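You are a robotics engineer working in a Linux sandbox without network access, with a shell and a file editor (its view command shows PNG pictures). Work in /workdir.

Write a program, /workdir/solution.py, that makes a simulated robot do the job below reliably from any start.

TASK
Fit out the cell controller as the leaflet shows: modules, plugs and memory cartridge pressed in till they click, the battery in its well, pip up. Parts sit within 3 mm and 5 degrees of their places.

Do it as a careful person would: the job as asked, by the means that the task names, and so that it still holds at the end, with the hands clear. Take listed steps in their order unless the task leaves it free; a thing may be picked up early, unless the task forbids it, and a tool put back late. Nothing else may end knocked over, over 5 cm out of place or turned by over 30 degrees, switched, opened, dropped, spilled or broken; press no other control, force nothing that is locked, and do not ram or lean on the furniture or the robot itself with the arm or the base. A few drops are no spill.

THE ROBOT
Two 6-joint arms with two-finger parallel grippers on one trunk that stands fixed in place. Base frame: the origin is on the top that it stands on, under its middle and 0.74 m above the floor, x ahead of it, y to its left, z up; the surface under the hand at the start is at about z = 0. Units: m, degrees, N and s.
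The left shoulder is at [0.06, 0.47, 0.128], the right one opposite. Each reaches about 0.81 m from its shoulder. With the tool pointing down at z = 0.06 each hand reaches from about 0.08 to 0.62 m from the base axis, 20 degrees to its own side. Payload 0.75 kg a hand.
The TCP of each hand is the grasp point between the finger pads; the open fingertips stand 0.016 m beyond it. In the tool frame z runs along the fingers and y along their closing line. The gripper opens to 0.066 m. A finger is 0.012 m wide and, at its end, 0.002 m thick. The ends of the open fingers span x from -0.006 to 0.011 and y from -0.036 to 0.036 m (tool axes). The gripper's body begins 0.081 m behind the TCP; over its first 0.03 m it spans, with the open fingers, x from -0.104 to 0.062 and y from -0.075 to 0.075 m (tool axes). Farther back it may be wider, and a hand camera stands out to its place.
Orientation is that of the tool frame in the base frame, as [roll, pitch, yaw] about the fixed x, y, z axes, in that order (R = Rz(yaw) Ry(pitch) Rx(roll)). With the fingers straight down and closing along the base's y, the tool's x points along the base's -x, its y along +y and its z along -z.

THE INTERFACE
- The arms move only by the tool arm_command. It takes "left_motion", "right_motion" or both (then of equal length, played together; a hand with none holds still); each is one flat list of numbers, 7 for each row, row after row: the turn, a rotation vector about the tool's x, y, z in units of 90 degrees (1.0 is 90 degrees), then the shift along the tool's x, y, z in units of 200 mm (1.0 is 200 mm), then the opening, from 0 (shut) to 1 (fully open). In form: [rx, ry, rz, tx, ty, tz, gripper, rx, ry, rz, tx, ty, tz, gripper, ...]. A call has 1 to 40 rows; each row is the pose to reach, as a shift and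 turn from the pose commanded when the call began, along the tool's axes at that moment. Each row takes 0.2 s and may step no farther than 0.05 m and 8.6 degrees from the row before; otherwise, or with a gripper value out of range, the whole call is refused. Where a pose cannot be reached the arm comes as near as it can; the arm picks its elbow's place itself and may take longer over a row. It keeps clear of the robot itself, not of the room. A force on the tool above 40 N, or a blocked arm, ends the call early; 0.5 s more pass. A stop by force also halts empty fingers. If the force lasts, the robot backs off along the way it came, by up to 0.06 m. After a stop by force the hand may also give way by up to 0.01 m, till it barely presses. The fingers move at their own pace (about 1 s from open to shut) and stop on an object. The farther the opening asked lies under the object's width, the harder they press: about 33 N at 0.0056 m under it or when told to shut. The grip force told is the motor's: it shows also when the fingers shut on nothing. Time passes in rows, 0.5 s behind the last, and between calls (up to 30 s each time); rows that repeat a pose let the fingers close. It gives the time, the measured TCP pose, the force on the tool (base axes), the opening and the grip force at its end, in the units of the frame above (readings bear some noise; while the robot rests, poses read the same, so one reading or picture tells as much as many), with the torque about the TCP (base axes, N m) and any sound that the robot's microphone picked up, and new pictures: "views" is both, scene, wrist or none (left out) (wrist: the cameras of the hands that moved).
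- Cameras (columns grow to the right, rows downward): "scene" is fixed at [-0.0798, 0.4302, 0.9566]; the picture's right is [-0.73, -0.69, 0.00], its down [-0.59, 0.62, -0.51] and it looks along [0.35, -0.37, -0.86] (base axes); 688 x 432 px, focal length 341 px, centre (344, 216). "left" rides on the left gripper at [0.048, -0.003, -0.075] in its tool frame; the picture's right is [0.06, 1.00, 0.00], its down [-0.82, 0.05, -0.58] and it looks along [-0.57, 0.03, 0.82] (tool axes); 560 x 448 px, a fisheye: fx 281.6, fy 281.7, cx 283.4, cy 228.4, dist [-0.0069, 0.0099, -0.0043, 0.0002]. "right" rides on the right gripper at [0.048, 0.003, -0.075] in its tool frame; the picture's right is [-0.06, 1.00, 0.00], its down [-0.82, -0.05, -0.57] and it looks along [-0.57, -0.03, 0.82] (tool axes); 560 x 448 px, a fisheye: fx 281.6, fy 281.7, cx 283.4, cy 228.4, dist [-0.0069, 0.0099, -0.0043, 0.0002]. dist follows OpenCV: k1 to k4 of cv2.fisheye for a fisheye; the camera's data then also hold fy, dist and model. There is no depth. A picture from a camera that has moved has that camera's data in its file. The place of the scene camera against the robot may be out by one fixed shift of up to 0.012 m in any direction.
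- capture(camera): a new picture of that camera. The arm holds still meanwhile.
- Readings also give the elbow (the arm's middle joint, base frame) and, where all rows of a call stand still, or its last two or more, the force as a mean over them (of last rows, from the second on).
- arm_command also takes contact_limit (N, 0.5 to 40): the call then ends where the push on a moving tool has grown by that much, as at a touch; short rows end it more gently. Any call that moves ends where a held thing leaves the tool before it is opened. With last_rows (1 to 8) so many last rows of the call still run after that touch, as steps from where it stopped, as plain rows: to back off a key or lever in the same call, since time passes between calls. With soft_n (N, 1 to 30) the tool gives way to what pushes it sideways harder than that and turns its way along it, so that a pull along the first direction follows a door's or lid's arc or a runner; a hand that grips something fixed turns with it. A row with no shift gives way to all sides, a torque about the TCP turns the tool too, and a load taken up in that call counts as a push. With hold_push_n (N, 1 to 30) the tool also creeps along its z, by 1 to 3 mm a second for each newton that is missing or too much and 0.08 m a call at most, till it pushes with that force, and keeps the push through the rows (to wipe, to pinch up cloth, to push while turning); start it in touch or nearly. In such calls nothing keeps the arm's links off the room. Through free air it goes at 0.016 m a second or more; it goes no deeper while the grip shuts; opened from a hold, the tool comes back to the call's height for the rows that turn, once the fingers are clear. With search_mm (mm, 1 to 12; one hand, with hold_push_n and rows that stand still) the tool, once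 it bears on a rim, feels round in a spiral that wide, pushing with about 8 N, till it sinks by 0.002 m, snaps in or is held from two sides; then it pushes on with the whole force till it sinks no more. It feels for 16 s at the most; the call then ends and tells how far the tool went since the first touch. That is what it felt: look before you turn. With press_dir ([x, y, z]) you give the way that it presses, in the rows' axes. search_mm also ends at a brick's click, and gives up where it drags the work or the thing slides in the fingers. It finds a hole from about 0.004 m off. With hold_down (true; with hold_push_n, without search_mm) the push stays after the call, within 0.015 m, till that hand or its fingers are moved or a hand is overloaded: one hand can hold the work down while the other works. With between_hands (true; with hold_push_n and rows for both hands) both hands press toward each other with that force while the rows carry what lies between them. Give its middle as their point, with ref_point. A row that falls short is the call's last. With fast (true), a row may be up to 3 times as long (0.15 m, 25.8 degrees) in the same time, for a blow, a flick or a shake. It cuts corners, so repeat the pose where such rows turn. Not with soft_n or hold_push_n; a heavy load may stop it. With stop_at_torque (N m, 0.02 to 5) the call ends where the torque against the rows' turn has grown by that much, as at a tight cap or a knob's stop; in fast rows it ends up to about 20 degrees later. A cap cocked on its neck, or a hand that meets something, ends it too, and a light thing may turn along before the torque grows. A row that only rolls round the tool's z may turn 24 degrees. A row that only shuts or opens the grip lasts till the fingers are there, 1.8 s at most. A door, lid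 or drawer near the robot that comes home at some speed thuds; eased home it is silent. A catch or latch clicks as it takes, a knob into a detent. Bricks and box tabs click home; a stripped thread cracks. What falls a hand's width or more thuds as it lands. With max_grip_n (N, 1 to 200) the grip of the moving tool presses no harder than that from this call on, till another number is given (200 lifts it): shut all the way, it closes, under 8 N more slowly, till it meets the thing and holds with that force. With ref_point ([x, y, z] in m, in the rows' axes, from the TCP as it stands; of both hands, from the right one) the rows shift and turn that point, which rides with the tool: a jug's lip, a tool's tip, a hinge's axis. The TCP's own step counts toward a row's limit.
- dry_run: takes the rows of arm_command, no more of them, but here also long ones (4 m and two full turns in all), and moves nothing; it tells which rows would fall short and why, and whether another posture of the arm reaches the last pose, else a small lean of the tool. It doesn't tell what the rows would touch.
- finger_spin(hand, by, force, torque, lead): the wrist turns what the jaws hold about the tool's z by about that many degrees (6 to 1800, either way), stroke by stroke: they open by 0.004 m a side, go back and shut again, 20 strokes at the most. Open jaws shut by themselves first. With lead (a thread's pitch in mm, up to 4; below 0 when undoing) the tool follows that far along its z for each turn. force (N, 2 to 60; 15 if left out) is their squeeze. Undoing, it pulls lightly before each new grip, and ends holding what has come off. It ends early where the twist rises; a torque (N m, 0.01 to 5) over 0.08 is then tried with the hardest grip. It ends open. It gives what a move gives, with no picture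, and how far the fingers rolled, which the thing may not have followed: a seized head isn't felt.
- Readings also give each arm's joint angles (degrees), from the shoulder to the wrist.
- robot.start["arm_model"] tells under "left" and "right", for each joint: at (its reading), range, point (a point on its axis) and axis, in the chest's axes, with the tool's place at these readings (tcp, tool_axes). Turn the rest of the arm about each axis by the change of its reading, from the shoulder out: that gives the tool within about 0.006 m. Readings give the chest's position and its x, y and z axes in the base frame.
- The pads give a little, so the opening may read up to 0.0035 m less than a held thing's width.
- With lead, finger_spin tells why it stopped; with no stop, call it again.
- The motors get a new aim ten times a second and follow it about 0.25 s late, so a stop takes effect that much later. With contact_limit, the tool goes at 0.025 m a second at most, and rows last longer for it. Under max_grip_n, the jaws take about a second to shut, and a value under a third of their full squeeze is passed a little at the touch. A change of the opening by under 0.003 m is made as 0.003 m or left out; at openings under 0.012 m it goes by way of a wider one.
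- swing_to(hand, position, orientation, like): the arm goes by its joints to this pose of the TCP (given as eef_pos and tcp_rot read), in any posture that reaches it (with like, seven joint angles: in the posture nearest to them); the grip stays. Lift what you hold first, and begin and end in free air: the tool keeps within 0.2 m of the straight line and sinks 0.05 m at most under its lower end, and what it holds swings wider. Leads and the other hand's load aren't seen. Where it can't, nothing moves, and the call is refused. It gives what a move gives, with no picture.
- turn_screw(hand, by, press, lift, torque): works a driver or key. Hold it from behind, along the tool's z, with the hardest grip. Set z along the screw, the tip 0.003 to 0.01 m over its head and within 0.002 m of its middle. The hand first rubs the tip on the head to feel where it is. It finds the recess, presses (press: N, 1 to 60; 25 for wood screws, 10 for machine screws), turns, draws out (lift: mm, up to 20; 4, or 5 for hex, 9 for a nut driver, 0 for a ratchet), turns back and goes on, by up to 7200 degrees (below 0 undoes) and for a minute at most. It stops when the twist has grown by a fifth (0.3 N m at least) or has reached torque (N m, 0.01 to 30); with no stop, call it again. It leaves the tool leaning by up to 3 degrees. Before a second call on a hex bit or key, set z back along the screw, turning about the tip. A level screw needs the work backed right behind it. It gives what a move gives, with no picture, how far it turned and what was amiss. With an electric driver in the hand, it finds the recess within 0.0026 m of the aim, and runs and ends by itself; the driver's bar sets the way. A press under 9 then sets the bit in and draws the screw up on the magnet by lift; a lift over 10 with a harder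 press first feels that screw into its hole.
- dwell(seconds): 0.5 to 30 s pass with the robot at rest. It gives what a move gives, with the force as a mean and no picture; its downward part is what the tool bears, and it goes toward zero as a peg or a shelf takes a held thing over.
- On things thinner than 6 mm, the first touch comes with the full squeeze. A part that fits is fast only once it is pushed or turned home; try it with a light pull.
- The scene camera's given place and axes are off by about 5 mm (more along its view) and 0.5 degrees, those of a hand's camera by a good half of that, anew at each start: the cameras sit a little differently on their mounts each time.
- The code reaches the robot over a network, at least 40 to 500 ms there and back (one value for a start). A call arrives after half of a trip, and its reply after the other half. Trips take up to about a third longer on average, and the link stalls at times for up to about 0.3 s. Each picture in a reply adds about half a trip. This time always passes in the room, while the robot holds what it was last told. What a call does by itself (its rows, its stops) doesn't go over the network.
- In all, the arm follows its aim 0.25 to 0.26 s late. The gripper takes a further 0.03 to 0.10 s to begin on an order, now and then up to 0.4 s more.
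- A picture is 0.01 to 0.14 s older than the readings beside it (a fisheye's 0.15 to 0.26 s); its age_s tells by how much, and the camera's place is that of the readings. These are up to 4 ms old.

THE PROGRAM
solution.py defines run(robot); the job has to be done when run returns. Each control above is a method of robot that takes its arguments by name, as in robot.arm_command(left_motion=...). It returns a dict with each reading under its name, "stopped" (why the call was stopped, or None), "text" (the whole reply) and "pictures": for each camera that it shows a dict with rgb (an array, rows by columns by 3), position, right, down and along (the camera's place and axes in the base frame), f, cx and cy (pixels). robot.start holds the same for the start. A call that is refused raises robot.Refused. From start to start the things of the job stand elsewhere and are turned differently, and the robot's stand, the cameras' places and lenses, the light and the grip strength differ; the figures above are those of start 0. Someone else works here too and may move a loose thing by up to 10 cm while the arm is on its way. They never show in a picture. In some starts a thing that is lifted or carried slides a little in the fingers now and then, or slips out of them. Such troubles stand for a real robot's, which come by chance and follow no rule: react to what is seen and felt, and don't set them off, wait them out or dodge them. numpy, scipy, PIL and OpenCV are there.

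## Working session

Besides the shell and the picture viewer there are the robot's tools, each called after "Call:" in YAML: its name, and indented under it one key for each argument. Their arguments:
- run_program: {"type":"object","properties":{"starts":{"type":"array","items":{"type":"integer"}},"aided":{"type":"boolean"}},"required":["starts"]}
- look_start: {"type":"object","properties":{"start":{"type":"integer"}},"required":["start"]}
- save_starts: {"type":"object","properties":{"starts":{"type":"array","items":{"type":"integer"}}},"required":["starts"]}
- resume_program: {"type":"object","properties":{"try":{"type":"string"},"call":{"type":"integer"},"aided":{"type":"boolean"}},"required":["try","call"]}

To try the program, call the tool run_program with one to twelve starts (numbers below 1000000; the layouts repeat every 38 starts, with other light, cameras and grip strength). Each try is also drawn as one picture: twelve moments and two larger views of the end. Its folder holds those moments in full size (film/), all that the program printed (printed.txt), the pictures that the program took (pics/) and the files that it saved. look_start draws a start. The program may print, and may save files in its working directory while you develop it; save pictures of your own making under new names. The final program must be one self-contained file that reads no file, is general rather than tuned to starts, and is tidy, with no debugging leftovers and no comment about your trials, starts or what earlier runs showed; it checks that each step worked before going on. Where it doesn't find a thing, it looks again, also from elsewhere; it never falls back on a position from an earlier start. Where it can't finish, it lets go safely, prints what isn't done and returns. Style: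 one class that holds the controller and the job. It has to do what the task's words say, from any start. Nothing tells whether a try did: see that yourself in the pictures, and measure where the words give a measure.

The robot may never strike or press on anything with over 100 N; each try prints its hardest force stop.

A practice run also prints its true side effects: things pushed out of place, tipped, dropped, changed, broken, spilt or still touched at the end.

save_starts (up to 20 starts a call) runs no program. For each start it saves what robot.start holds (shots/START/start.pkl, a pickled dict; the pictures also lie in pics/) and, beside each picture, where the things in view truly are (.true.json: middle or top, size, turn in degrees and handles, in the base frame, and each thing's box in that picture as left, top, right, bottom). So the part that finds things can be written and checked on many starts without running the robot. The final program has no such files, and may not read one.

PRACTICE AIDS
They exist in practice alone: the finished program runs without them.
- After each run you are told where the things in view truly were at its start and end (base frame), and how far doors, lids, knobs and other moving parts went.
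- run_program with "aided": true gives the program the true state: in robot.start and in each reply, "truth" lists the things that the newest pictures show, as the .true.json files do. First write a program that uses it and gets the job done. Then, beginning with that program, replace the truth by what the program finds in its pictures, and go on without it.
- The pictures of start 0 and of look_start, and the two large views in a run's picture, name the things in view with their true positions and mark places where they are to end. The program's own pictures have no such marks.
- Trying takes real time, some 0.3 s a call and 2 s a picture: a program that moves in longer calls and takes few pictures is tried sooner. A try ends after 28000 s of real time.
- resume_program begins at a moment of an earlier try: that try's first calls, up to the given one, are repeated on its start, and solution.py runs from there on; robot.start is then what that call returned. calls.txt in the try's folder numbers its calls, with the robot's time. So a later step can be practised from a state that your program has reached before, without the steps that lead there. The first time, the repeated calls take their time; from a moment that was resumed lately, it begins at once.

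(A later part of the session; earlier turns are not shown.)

View /workdir/tmp/scene0.png

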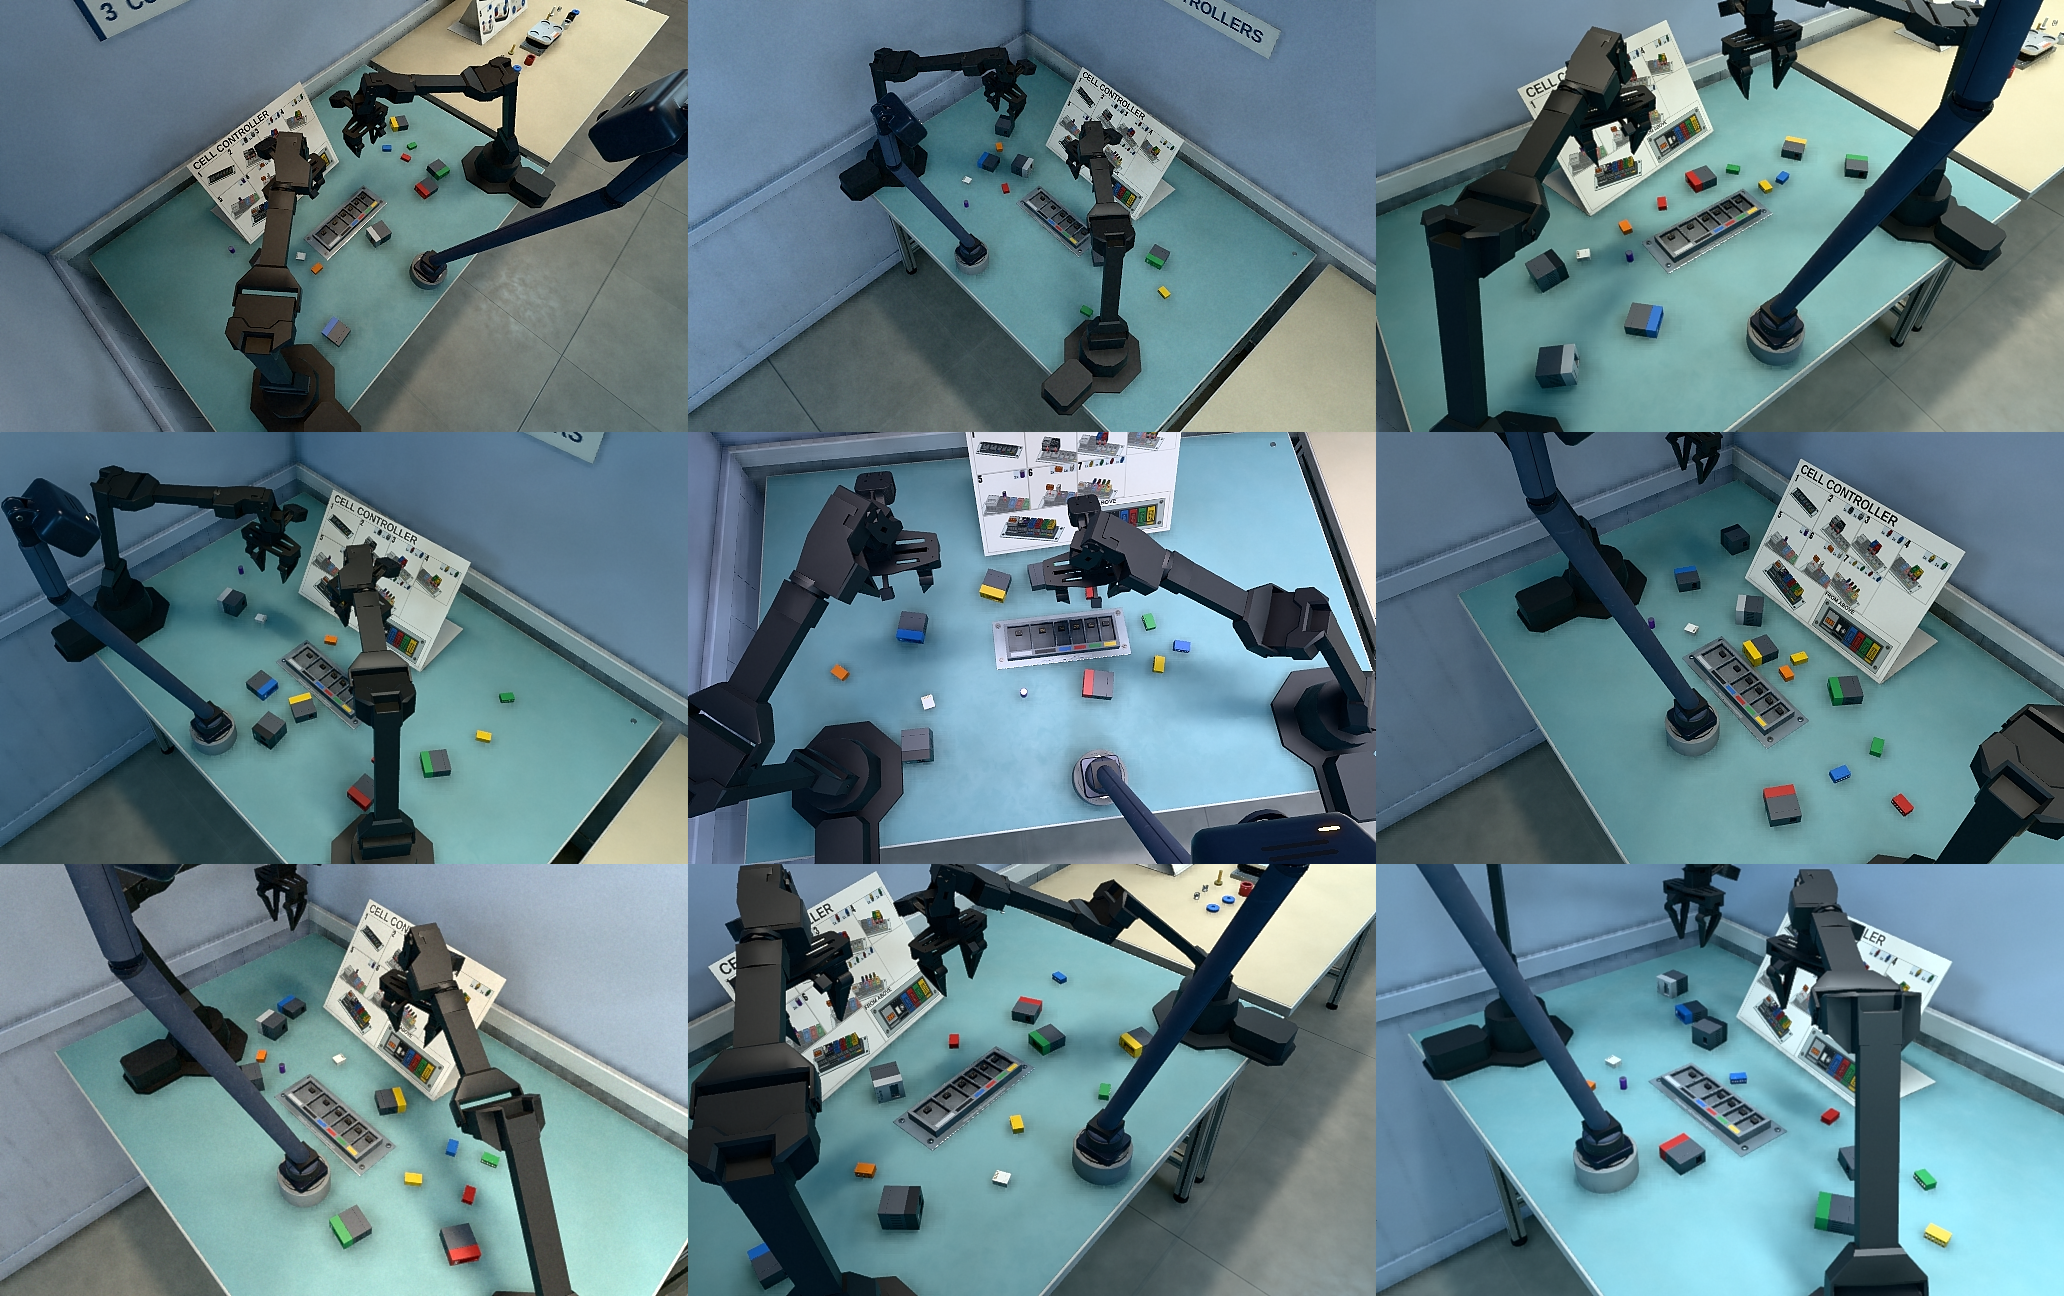

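View /workdir/tmp/wr.png

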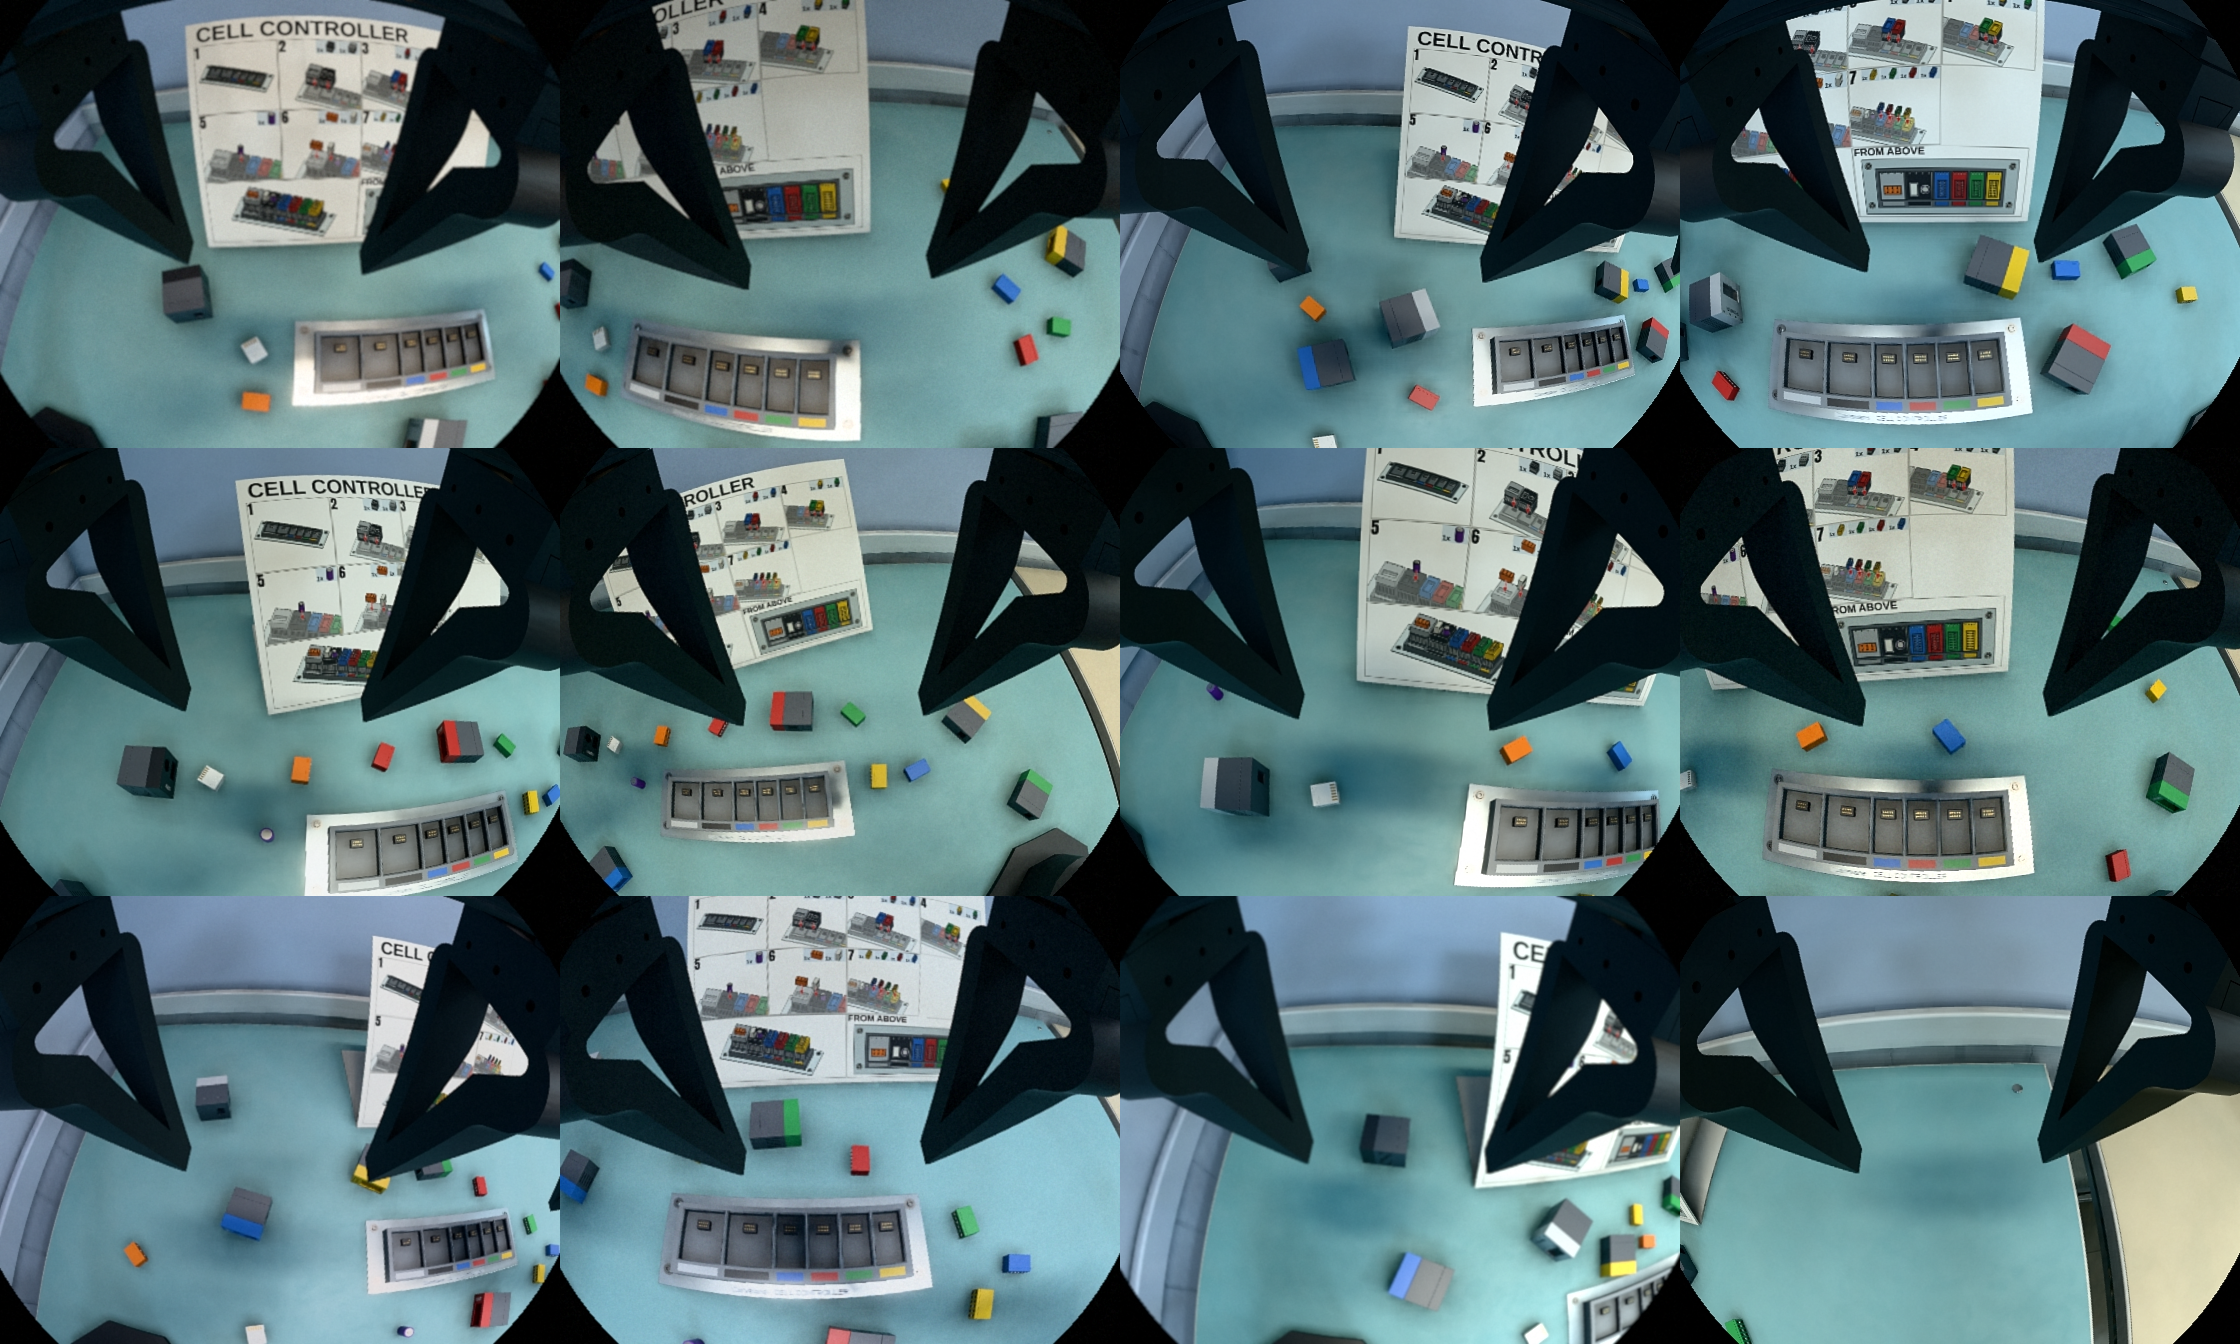

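```bash
mkdir -p /workdir/dev && cd /workdir && cat > dev/base0.py <<'E'
import numpy as np, pickle, time, os
from scipy.spatial.transform import Rotation as Rot
np.set_printoptions(precision=4, suppress=True, linewidth=200)

def pose(p, R):
    T = np.eye(4); T[:3,:3] = R; T[:3,3] = p; return T
def inv(T):
    return pose(-T[:3,:3].T@T[:3,3], T[:3,:3].T)
def rot(axis, deg):
    return Rot.from_euler(axis, deg, degrees=True).as_matrix()
DOWN = np.diag([-1.,1.,-1.])
def tool(p, yaw=0, pitch=0):
    "pitch>0: fingers swing towards yaw direction (camera side goes down)"
    return pose(p, rot('z',yaw)@rot('y',-pitch)@DOWN)

class Dev:
    def __init__(s, robot):
        s.r = robot; s.last = robot.start; s.log=[('start',None,robot.start)]
        s.cmd = {h: s.meas(h) for h in ('left','right')}
        s.grip = {'left':1.,'right':1.}
        s.t0=time.time()
    def meas(s,h):
        return pose(s.last[h+'_eef_pos'], Rot.from_euler('xyz', s.last[h+'_tcp_rot'], degrees=True).as_matrix())
    def call(s,name,**kw):
        t=time.time()
        r = getattr(s.r,name)(**kw)
        s.log.append((name,kw,r,{h:s.cmd[h].copy() for h in s.cmd},time.time()-t))
        if 'left_eef_pos' in r: s.last = r
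        return r
    def move(s,h,T,grip=None,step=0.03,astep=6,hold=0,**kw):
        if grip is not None: s.grip[h]=grip
        D = inv(s.cmd[h])@T
        rv = Rot.from_matrix(D[:3,:3]).as_rotvec(degrees=True)
        n = max(1,int(np.ceil(max(np.linalg.norm(D[:3,3])/step, np.linalg.norm(rv)/astep))))
        rows=[]
        for i in list(range(1,n+1))+[n]*hold:
            rows += list(rv*i/n/90)+list(D[:3,3]*i/n/0.2)+[s.grip[h]]
        s.cmd[h]=T.copy()
        r = s.call('arm_command',**{h+'_motion':[float(x) for x in rows]},**kw)
        E = inv(T)@s.meas(h)
        print('move',h,T[:3,3],'err',(s.meas(h)[:3,3]-T[:3,3])*1000,Rot.from_matrix(E[:3,:3]).as_rotvec(degrees=True).round(1),'F',r[h+'_force'],'q',r[h+'_joint angles'],r['stopped'],'t',r['t'],'real %.1f'%s.log[-1][4])
        return r
    def save(s,name='log.pkl'):
        pickle.dump(s.log,open(name,'wb'))
E
cat > dev/e1.py <<'E'
def run(robot):
    d=Dev(robot)
    print(os.getcwd())
    try:
        r=d.move('left',tool([0.30,0.22,0.22],0,0),hold=2)
        print(r['text']); print(r.keys())
        r=d.move('left',tool([0.42,0.2,0.19],0,30),hold=2)
        r=d.call('capture',camera='left'); print(r['text'],r.keys())
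        r=d.move('left',tool([0.42,0.1,0.19],0,30),hold=2,views='wrist')
        r=d.move('left',tool([0.42,0.0,0.19],0,30),hold=2,views='wrist')
        r=d.move('left',tool([0.42,0.0,0.11],0,30),hold=2,views='wrist')
        r=d.move('left',tool([0.42,0.1,0.11],0,30),hold=2,views='wrist')
        r=d.move('left',tool([0.42,0.2,0.11],0,30),hold=2,views='wrist')
        r=d.move('left',tool([0.43,0.2,0.06],0,15),hold=2,views='wrist')
        r=d.move('left',tool([0.43,0.0,0.06],0,15),hold=2,views='wrist')
    finally:
        d.save()
E
sed -i "s/^        r=d.move('left',tool(\[0.30,0.22,0.22\],0,0),hold=2)/        d.move('right',tool([0.3,-0.35,0.22],0,0),hold=2)\n&/" dev/e1.py
cat dev/base0.py dev/e1.py > solution.py
```

```text
(no output)
```

Call:
run_program:
  starts: [0]
  aided: true

```text
start 0: the program ran to its end; ended at 20 s after 11 calls; force stops 0; side effects: none; picture: runs/004_start0/film.png
truly, at the start (base frame, m): backup battery middle [0.47, 0.346, 0.013], turned 126.0 degrees; power module middle [0.181, 0.007, 0.022], turned -87.0 degrees; processor module middle [0.365, 0.306, 0.022], turned -152.0 degrees; input module middle [0.076, 0.302, 0.013], turned -165.0 degrees; output module middle [0.178, -0.238, 0.013], turned -92.0 degrees; analogue module middle [0.196, -0.329, 0.013], turned 157.0 degrees; safety module middle [0.431, -0.408, 0.013], turned -116.0 degrees; blue terminal plug middle [0.389, -0.287, 0.007], turned 132.0 degrees; red terminal plug middle [0.312, -0.299, 0.007], turned 101.0 degrees; green terminal plug middle [0.329, -0.358, 0.007], turned 161.0 degrees; yellow terminal plug middle [0.54, -0.245, 0.007], turned 106.0 degrees; orange supply plug middle [0.242, 0.211, 0.007], turned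 87.0 degrees; memory cartridge middle [0.304, 0.217, 0.006], turned 34.0 degrees; leaflet middle [0.556, 0.091, 0.133], turned -86.0 degrees
truly, at the end (base frame, m): backup battery middle [0.47, 0.346, 0.013], turned 126.0 degrees; power module middle [0.181, 0.007, 0.022], turned -87.0 degrees; processor module middle [0.365, 0.306, 0.022], turned -152.0 degrees; input module middle [0.076, 0.302, 0.013], turned -165.0 degrees; output module middle [0.178, -0.238, 0.013], turned -92.0 degrees; analogue module middle [0.196, -0.329, 0.013], turned 157.0 degrees; safety module middle [0.431, -0.408, 0.013], turned -116.0 degrees; blue terminal plug middle [0.389, -0.287, 0.007], turned 132.0 degrees; red terminal plug middle [0.312, -0.299, 0.007], turned 101.0 degrees; green terminal plug middle [0.329, -0.358, 0.007], turned 161.0 degrees; yellow terminal plug middle [0.54, -0.245, 0.007], turned 106.0 degrees; orange supply plug middle [0.242, 0.211, 0.007], turned 87.0 degrees; memory cartridge middle [0.304, 0.217, 0.006], turned 34.0 degrees; leaflet middle [0.556, 0.091, 0.133], turned -86.0 degrees
3]
left_tcp_rot: [179.6, -0.3, 179.8]
left_force: [5.7, -6.5, 1.7]
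left_mean force: [6.17, -6.96, 2.18]
left_torque: [0.05, 0.06, 0.03]
left_grip_width: 0.0661
left_gripper_force: 0.1
left_joint angles: [46.3, -2.2, 0.0, 94.9, 0.0, 87.8, 46.1]
left_elbow: [0.093, 0.435, 0.43]
right_eef_pos: [0.301, -0.3489, 0.2189]
right_tcp_rot: [179.7, -0.2, 179.8]
right_force: [7.3, 3.4, 1.0]
right_mean force: [5.55, 3.33, 1.15]
right_torque: [0.04, -0.23, -0.02]
right_grip_width: 0.0661
right_gripper_force: 0.0
right_joint angles: [26.4, -16.8, 0.0, 109.4, 0.4, 87.5, 26.5]
right_elbow: [0.033, -0.483, 0.432]
left joints allow a turn about the tool's z of: [220.0, -130.0]
chest position: [0.0001, -0.0, 0.1279]
chest axes: [[1.0, 0.0, 0.0], [0.0, 1.0, 0.0], [0.0, 0.0, 1.0]]
dict_keys(['stopped', 'text', 't', 'left_eef_pos', 'left_tcp_rot', 'left_force', 'left_mean force', 'left_torque', 'left_grip_width', 'left_gripper_force', 'left_joint angles', 'left_elbow', 'right_eef_pos', 'right_tcp_rot', 'right_force', 'right_mean force', 'right_torque', 'right_grip_width', 'right_gripper_force', 'right_joint angles', 'right_elbow', "left joints allow a turn about the tool's z of", 'chest position', 'chest axes', 'truth', 'pictures'])
move left [0.42 0.2  0.19] err [-0.3 -0.5  4.6] [ 0.7 -0.  -0.2] F [-0.5, -0.5, 4.6] q [45.9, 3.7, 0.0, 97.0, -24.0, 59.3, 54.6] None t 6.4 real 1.0
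taken dict_keys(['stopped', 'text', 'taken', 'truth', 'pictures'])
move left [0.42 0.1  0.19] err [-2.7  3.4  0.8] [0.1 0.1 0.2] F [-6.4, 8.8, -2.9] q [54.9, 18.0, 0.0, 77.9, -26.0, 67.9, 61.1] None t 8.3 real 1.6
move left [0.42 0.   0.19] err [0.3 0.7 1.9] [-0.1 -0.   0. ] F [-8.4, 15.7, -6.4] q [61.0, 40.7, 0.0, 40.1, -26.1, 84.3, 60.1] None t 10.1 real 1.4
move left [0.42 0.   0.11] err [ 0.3 -0.4 -2.1] [-0.4  0.3  0.4] F [3.2, -8.0, 1.3] q [61.0, 40.8, 0.0, 55.9, -27.5, 70.5, 67.0] None t 11.8 real 1.4
move left [0.42 0.1  0.11] err [ -2.5  -0.2 -10.1] [-0.9  0.8  0.4] F [7.5, -11.2, -1.5] q [55.1, 23.4, 0.0, 87.2, -29.5, 56.2, 68.7] None t 13.6 real 1.5
move left [0.42 0.2  0.11] err [ 1.1 -1.6 -4.3] [-0.6  0.5  0.2] F [5.8, -6.6, -1.7] q [46.1, 10.0, 0.0, 106.5, -29.8, 46.7, 63.6] None t 15.4 real 1.6
move left [0.43 0.2  0.06] err [-1.9 -0.4  2.2] [ 0.3 -0.  -0.1] F [-7.2, 4.8, -1.2] q [40.4, 18.1, 0.0, 99.6, -12.1, 51.2, 47.1] None t 17.1 real 1.4
move left [0.43 0.   0.06] err [-1.4  2.3  1.4] [0.1 0.  0.3] F [-10.0, 14.7, -0.7] q [55.9, 49.2, 0.0, 45.6, -12.7, 77.0, 57.5] None t 19.5 real 1.8
```

```bash
cd /workdir; ls runs/004_start0 runs/004_start0/*/; cat runs/004_start0/calls.txt; head -5 runs/004_start0/printed.txt
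cat > dev/mont.py <<'E'
import sys
from PIL import Image, ImageDraw
def mont(files,out,cols=3,rot=True,scale=1,crop=None):
    ims=[]
    for f in files:
        im=Image.open(f).convert('RGB') if isinstance(f,str) else Image.fromarray(f)
        if rot and im.size==(560,448): im=im.rotate(180)
        if crop: im=im.crop(crop)
        if scale!=1: im=im.resize((int(im.width*scale),int(im.height*scale)),Image.BICUBIC)
        if isinstance(f,str): ImageDraw.Draw(im).text((2,2),f.split('/')[-1],fill=(255,255,0))
        ims.append(im)
    w=max(i.width for i in ims);h=max(i.height for i in ims)
    W=Image.new('RGB',(w*min(cols,len(ims)),h*((len(ims)+cols-1)//cols)))
    for k,i in enumerate(ims): W.paste(i,(w*(k%cols),h*(k//cols)))
    W.save(out)
if __name__=='__main__':
    mont(sys.argv[3:],sys.argv[1],int(sys.argv[2]))
E
python3 dev/mont.py tmp/m.png 3 runs/004_start0/pics/*left.png
```

```text
runs/004_start0:
calls.txt
film
film.png
log.pkl
pics
printed.txt
solution.py

runs/004_start0/film/:
00_0s.png
01_0s.png
02_6s.png
03_6s.png
04_6s.png
05_12s.png
06_12s.png
07_17s.png
08_17s.png
09_17s.png
10_20s.png
11_20s.png

runs/004_start0/pics/:
000_left.json
000_left.png
000_right.json
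000_right.png
000_scene.json
000_scene.png
005_left.json
005_left.png
006_left.json
006_left.png
007_left.json
007_left.png
008_left.json
008_left.png
010_left.json
010_left.png
011_left.json
011_left.png
012_left.json
012_left.png
014_left.json
014_left.png
1 2.8 s arm_command
2 4.4 s arm_command
3 6.4 s arm_command
4 6.4 s capture
5 8.3 s arm_command
6 10.1 s arm_command
7 11.8 s arm_command
8 13.6 s arm_command
9 15.4 s arm_command
10 17.1 s arm_command
11 19.5 s arm_command
/workdir/runs/004_start0
move right [ 0.3  -0.35  0.22] err [ 1.2  1.2 -1. ] [-0.3  0.2  0.2] F [5.6, 4.4, 1.1] q [26.4, -16.8, 0.0, 109.4, 0.4, 87.5, 26.5] None t 2.8 real 1.3
move left [0.3  0.22 0.22] err [-0.6  0.2 -3.7] [-0.4  0.3  0.2] F [5.7, -6.5, 1.7] q [46.3, -2.2, 0.0, 94.9, 0.0, 87.8, 46.1] None t 4.4 real 0.8
t: 4.4
left_eef_pos: [0.2994, 0.2202, 0.2163]
```

View /workdir/tmp/m.png

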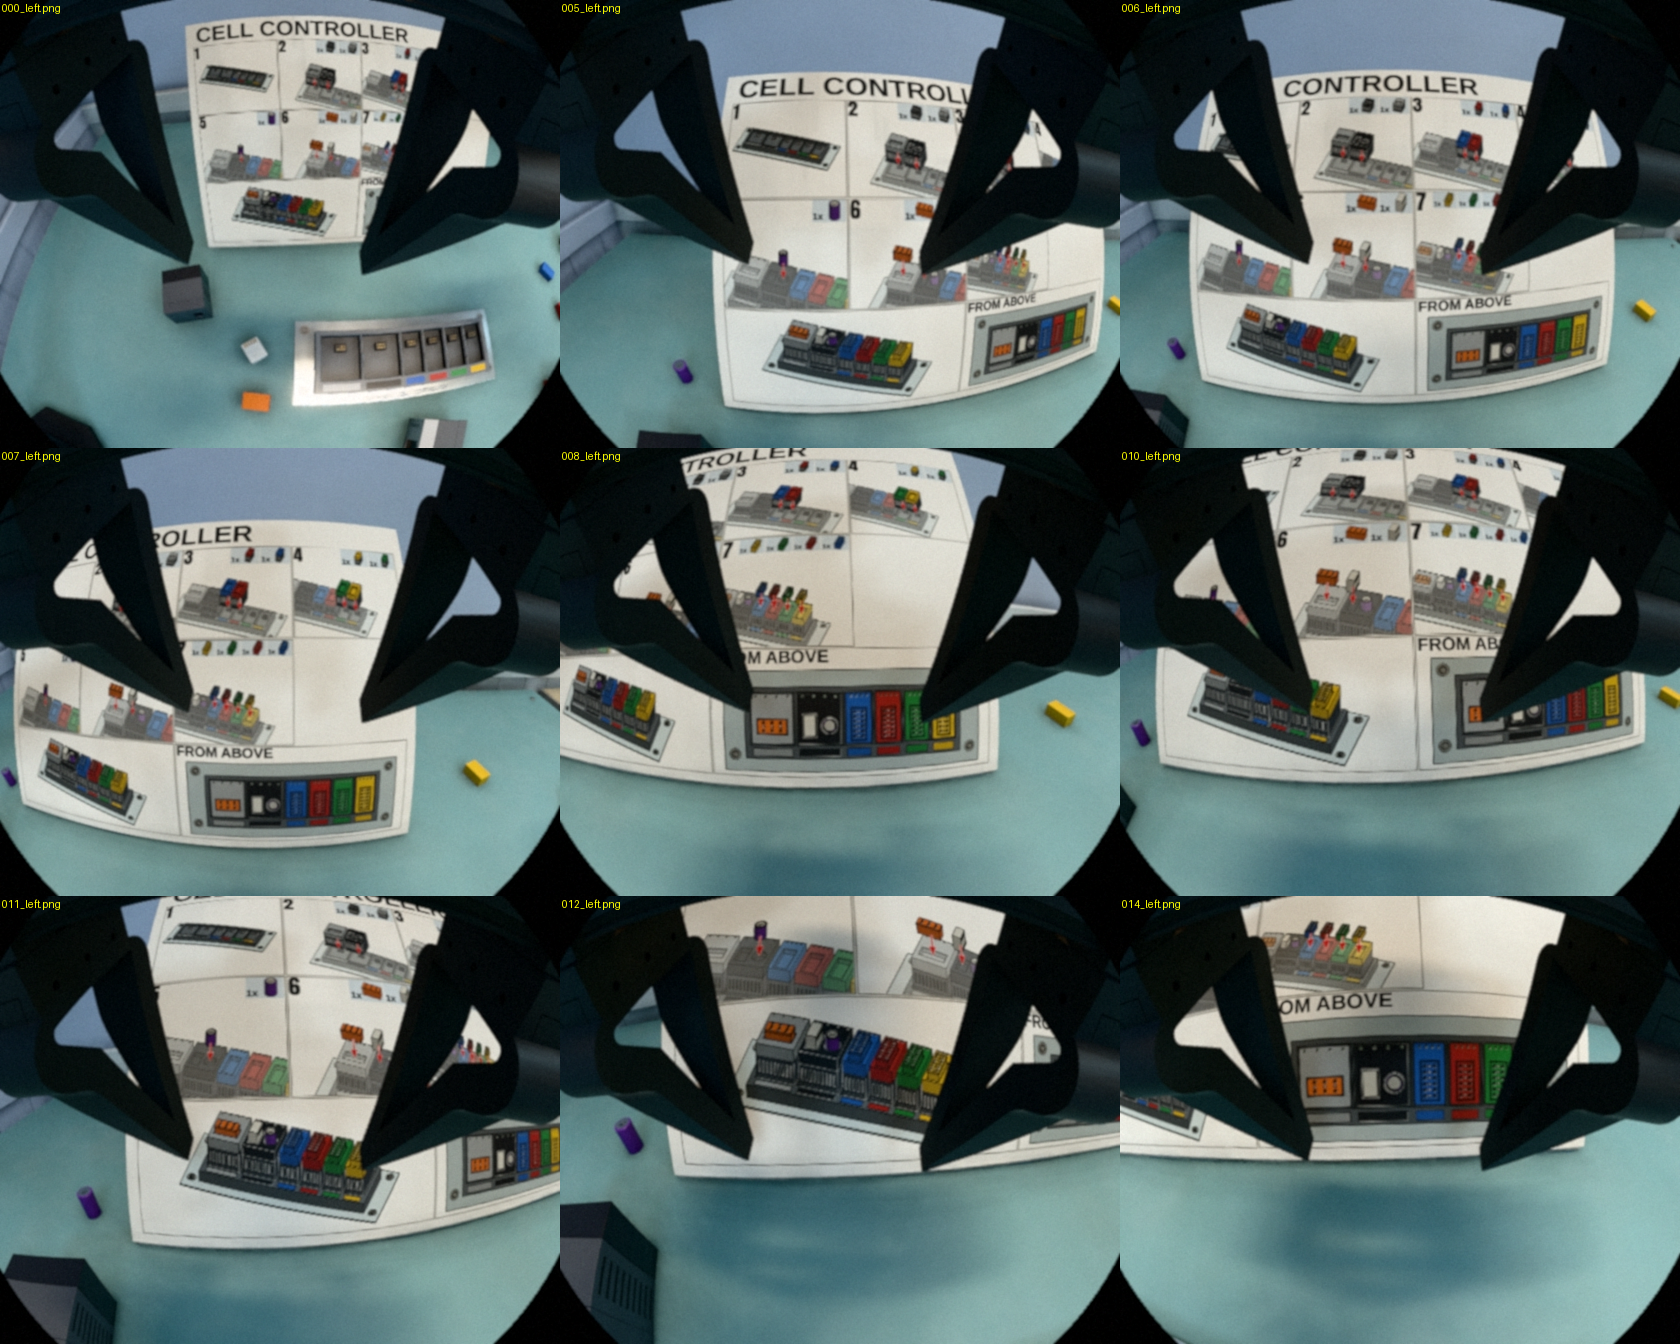

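```bash
cd /workdir; python3 - <<'E'
import sys; sys.path.insert(0,'dev')
from mont import mont
mont(['runs/004_start0/pics/012_left.png','runs/004_start0/pics/014_left.png'],'tmp/m.png',2,scale=3.2,crop=(140,0,420,280))
E
```

```text
(no output)
```

View /workdir/tmp/m.png

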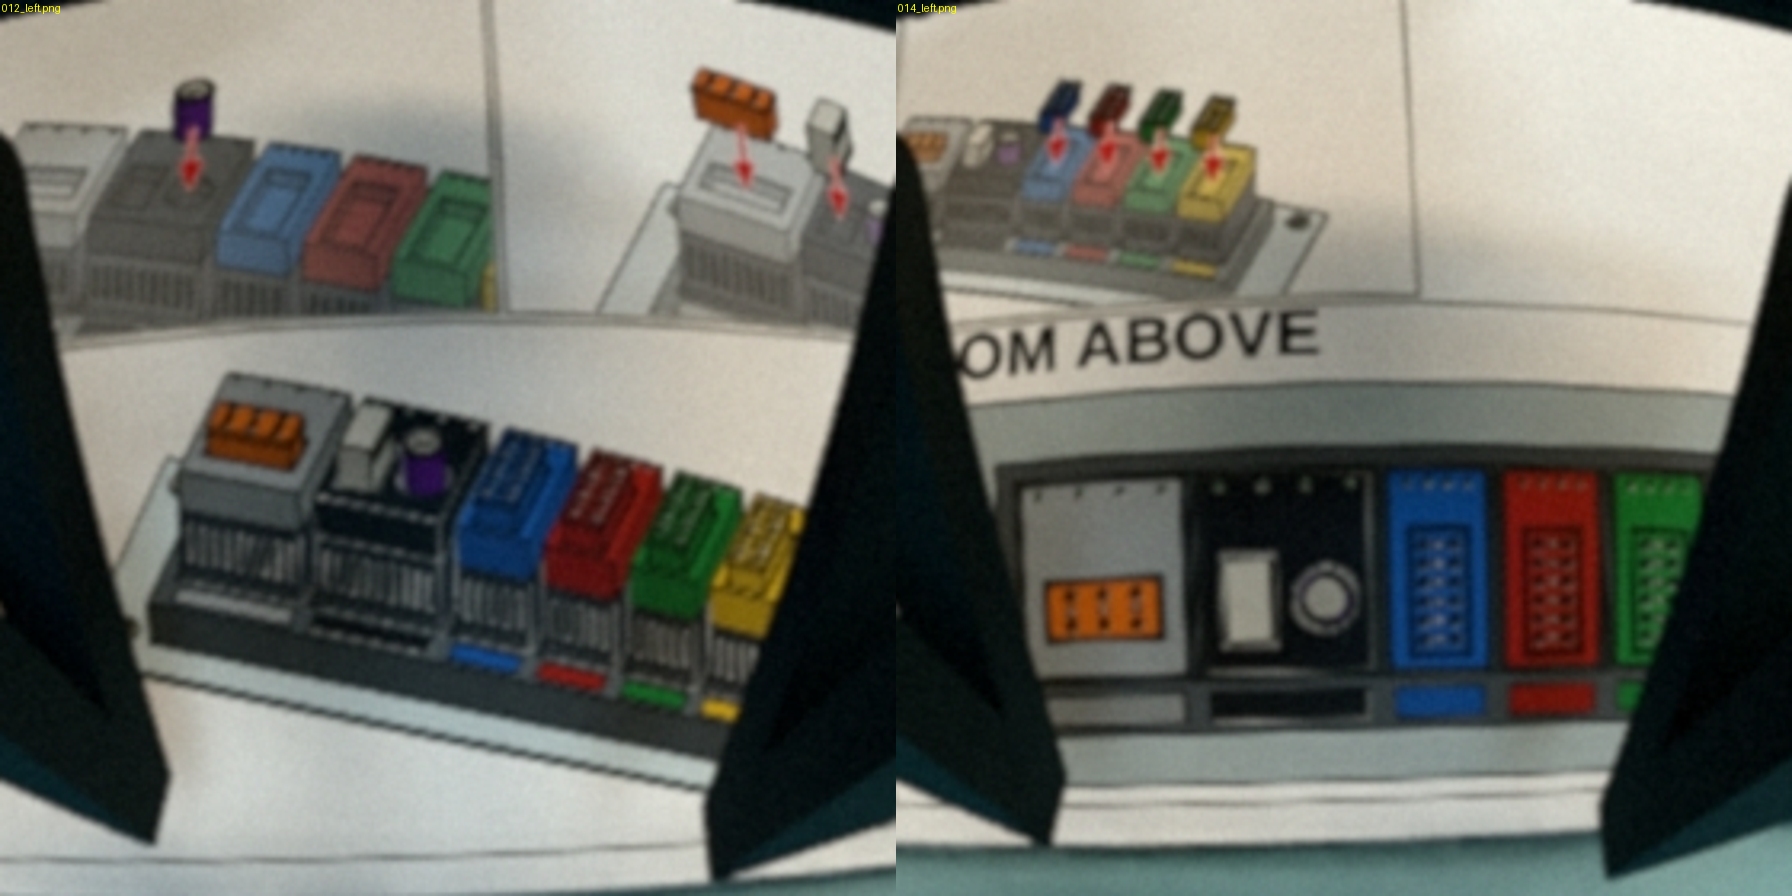

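```bash
cd /workdir && cat >> dev/base0.py <<'E'
SH={'left':np.array([0.06,0.47,0.128]),'right':np.array([0.06,-0.47,0.128])}
def azim(h,p): return np.degrees(np.arctan2(p[1]-SH[h][1],p[0]-SH[h][0]))
def truth(r,name):
    return [t for t in r['truth'] if t['name']==name][0]
E
cat > dev/e2.py <<'E'
def run(robot):
    d=Dev(robot)
    T={t['name']:t for t in robot.start['truth']}
    def orbit(h,name,z,pitch=0,back=0.0):
        c=np.array(T[name]['centre']); a=azim(h,c)
        angs=[(T[name]['yaw']+k*90+20-a+180)%360-180 for k in range(4)]
        angs=sorted(np.clip(angs,-168,168))
        d.move(h,tool([c[0],c[1],0.12],a,0))
        for k in angs:
            y=a+k
            u=np.array([np.cos(np.radians(y)),np.sin(np.radians(y)),0])
            P=tool(np.array([c[0],c[1],z])-back*u,y,pitch)
            if k==angs[0]: d.move(h,tool([c[0],c[1],0.12],y,0))
            d.move(h,P,hold=2,views='wrist')
            print('   ^',name,len(d.log))
        d.move(h,tool([c[0],c[1],0.12],a,0))
    try:
        d.move('right',tool([0.3,-0.3,0.22],0,0),hold=2)
        orbit('left','processor module',0.075,0,0.03)
        orbit('left','memory cartridge',0.04,0,0.01)
        orbit('left','orange supply plug',0.04,0,0.01)
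        d.move('left',tool([0.3,0.3,0.2],0,0))
        orbit('right','red terminal plug',0.04,0,0.01)
        orbit('right','output module',0.055,0,0.03)
        orbit('right','power module',0.075,0,0.03)
        for y in (-0.08,-0.02):
            d.move('right',tool([0.30,y,0.08],0,0),hold=2,views='wrist')
            d.move('right',tool([0.30,y,0.07],90,0),hold=2,views='wrist')
        d.move('right',tool([0.3,-0.3,0.22],0,0),hold=2)
        for y in (0.12,0.06):
            d.move('left',tool([0.30,y,0.08],0,0),hold=2,views='wrist')
            d.move('left',tool([0.30,y,0.07],-90,0),hold=2,views='wrist')
    finally:
        d.save()
E
cat dev/base0.py dev/e2.py > solution.py; python3 -c "
import pickle
L=pickle.load(open('runs/004_start0/log.pkl','rb'))
print(L[0][2]['truth'])
print(L[-1][2]['truth'])
"
```

```text
[{'name': 'backup battery', 'centre': [0.47, 0.346, 0.013], 'size': [0.014, 0.014, 0.025], 'yaw': 126.0, 'tilt': 0, 'foot_top_z': [0.0, 0.025]}, {'name': 'power module', 'centre': [0.181, 0.007, 0.022], 'size': [0.044, 0.052, 0.058], 'yaw': -87.0, 'tilt': 90, 'foot_top_z': [0.0, 0.044]}, {'name': 'processor module', 'centre': [0.365, 0.306, 0.022], 'size': [0.044, 0.052, 0.058], 'yaw': -152.0, 'tilt': 90, 'foot_top_z': [0.0, 0.044]}, {'name': 'input module', 'centre': [0.076, 0.302, 0.013], 'size': [0.026, 0.052, 0.058], 'yaw': -165.0, 'tilt': 90, 'foot_top_z': [0.0, 0.026]}, {'name': 'output module', 'centre': [0.178, -0.238, 0.013], 'size': [0.026, 0.052, 0.058], 'yaw': -92.0, 'tilt': 90, 'foot_top_z': [0.0, 0.026]}, {'name': 'analogue module', 'centre': [0.196, -0.329, 0.013], 'size': [0.026, 0.052, 0.058], 'yaw': 157.0, 'tilt': 90, 'foot_top_z': [0.0, 0.026]}, {'name': 'safety module', 'centre': [0.431, -0.408, 0.013], 'size': [0.026, 0.052, 0.058],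 'yaw': -116.0, 'tilt': 90, 'foot_top_z': [0.0, 0.026]}, {'name': 'blue terminal plug', 'centre': [0.389, -0.287, 0.007], 'size': [0.014, 0.032, 0.02], 'yaw': 132.0, 'tilt': 90, 'foot_top_z': [0.0, 0.014]}, {'name': 'red terminal plug', 'centre': [0.312, -0.299, 0.007], 'size': [0.014, 0.032, 0.02], 'yaw': 101.0, 'tilt': 90, 'foot_top_z': [0.0, 0.014]}, {'name': 'green terminal plug', 'centre': [0.329, -0.358, 0.007], 'size': [0.014, 0.032, 0.02], 'yaw': 161.0, 'tilt': 90, 'foot_top_z': [0.0, 0.014]}, {'name': 'yellow terminal plug', 'centre': [0.54, -0.245, 0.007], 'size': [0.014, 0.032, 0.02], 'yaw': 106.0, 'tilt': 90, 'foot_top_z': [0.0, 0.014]}, {'name': 'orange supply plug', 'centre': [0.242, 0.211, 0.007], 'size': [0.03, 0.014, 0.02], 'yaw': 87.0, 'tilt': 90, 'foot_top_z': [0.0, 0.014]}, {'name': 'memory cartridge', 'centre': [0.304, 0.217, 0.006], 'size': [0.012, 0.022, 0.026], 'yaw': 34.0, 'tilt': 90, 'foot_top_z': [0.0, 0.012]}, {'name': 'leaflet', 'centre': [0.556, 0.091, 0.133], 'size': [0.42, 0.193, 0.265], 'yaw': -86.0, 'tilt': 0, 'foot_top_z': [0.0, 0.265]}]
[{'name': 'backup battery', 'centre': [0.47, 0.346, 0.013], 'size': [0.014, 0.014, 0.025], 'yaw': 126.0, 'tilt': 0, 'foot_top_z': [0.0, 0.025]}, {'name': 'power module', 'centre': [0.181, 0.007, 0.022], 'size': [0.044, 0.052, 0.058], 'yaw': -87.0, 'tilt': 90, 'foot_top_z': [0.0, 0.044]}, {'name': 'processor module', 'centre': [0.365, 0.306, 0.022], 'size': [0.044, 0.052, 0.058], 'yaw': -152.0, 'tilt': 90, 'foot_top_z': [0.0, 0.044]}, {'name': 'input module', 'centre': [0.076, 0.302, 0.013], 'size': [0.026, 0.052, 0.058], 'yaw': -165.0, 'tilt': 90, 'foot_top_z': [0.0, 0.026]}, {'name': 'output module', 'centre': [0.178, -0.238, 0.013], 'size': [0.026, 0.052, 0.058], 'yaw': -92.0, 'tilt': 90, 'foot_top_z':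 [0.0, 0.026]}, {'name': 'analogue module', 'centre': [0.196, -0.329, 0.013], 'size': [0.026, 0.052, 0.058], 'yaw': 157.0, 'tilt': 90, 'foot_top_z': [0.0, 0.026]}, {'name': 'safety module', 'centre': [0.431, -0.408, 0.013], 'size': [0.026, 0.052, 0.058], 'yaw': -116.0, 'tilt': 90, 'foot_top_z': [0.0, 0.026]}, {'name': 'blue terminal plug', 'centre': [0.389, -0.287, 0.007], 'size': [0.014, 0.032, 0.02], 'yaw': 132.0, 'tilt': 90, 'foot_top_z': [0.0, 0.014]}, {'name': 'red terminal plug', 'centre': [0.312, -0.299, 0.007], 'size': [0.014, 0.032, 0.02], 'yaw': 101.0, 'tilt': 90, 'foot_top_z': [0.0, 0.014]}, {'name': 'green terminal plug', 'centre': [0.329, -0.358, 0.007], 'size': [0.014, 0.032, 0.02], 'yaw': 161.0, 'tilt': 90, 'foot_top_z': [0.0, 0.014]}, {'name': 'yellow terminal plug', 'centre': [0.54, -0.245, 0.007], 'size': [0.014, 0.032, 0.02], 'yaw': 106.0, 'tilt': 90, 'foot_top_z': [0.0, 0.014]}, {'name': 'orange supply plug', 'centre': [0.242, 0.211, 0.007], 'size': [0.03, 0.014, 0.02], 'yaw': 87.0, 'tilt': 90, 'foot_top_z': [0.0, 0.014]}, {'name': 'memory cartridge', 'centre': [0.304, 0.217, 0.006], 'size': [0.012, 0.022, 0.026], 'yaw': 34.0, 'tilt': 90, 'foot_top_z': [0.0, 0.012]}, {'name': 'leaflet', 'centre': [0.556, 0.091, 0.133], 'size': [0.42, 0.193, 0.265], 'yaw': -86.0, 'tilt': 0, 'foot_top_z': [0.0, 0.265]}]
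```

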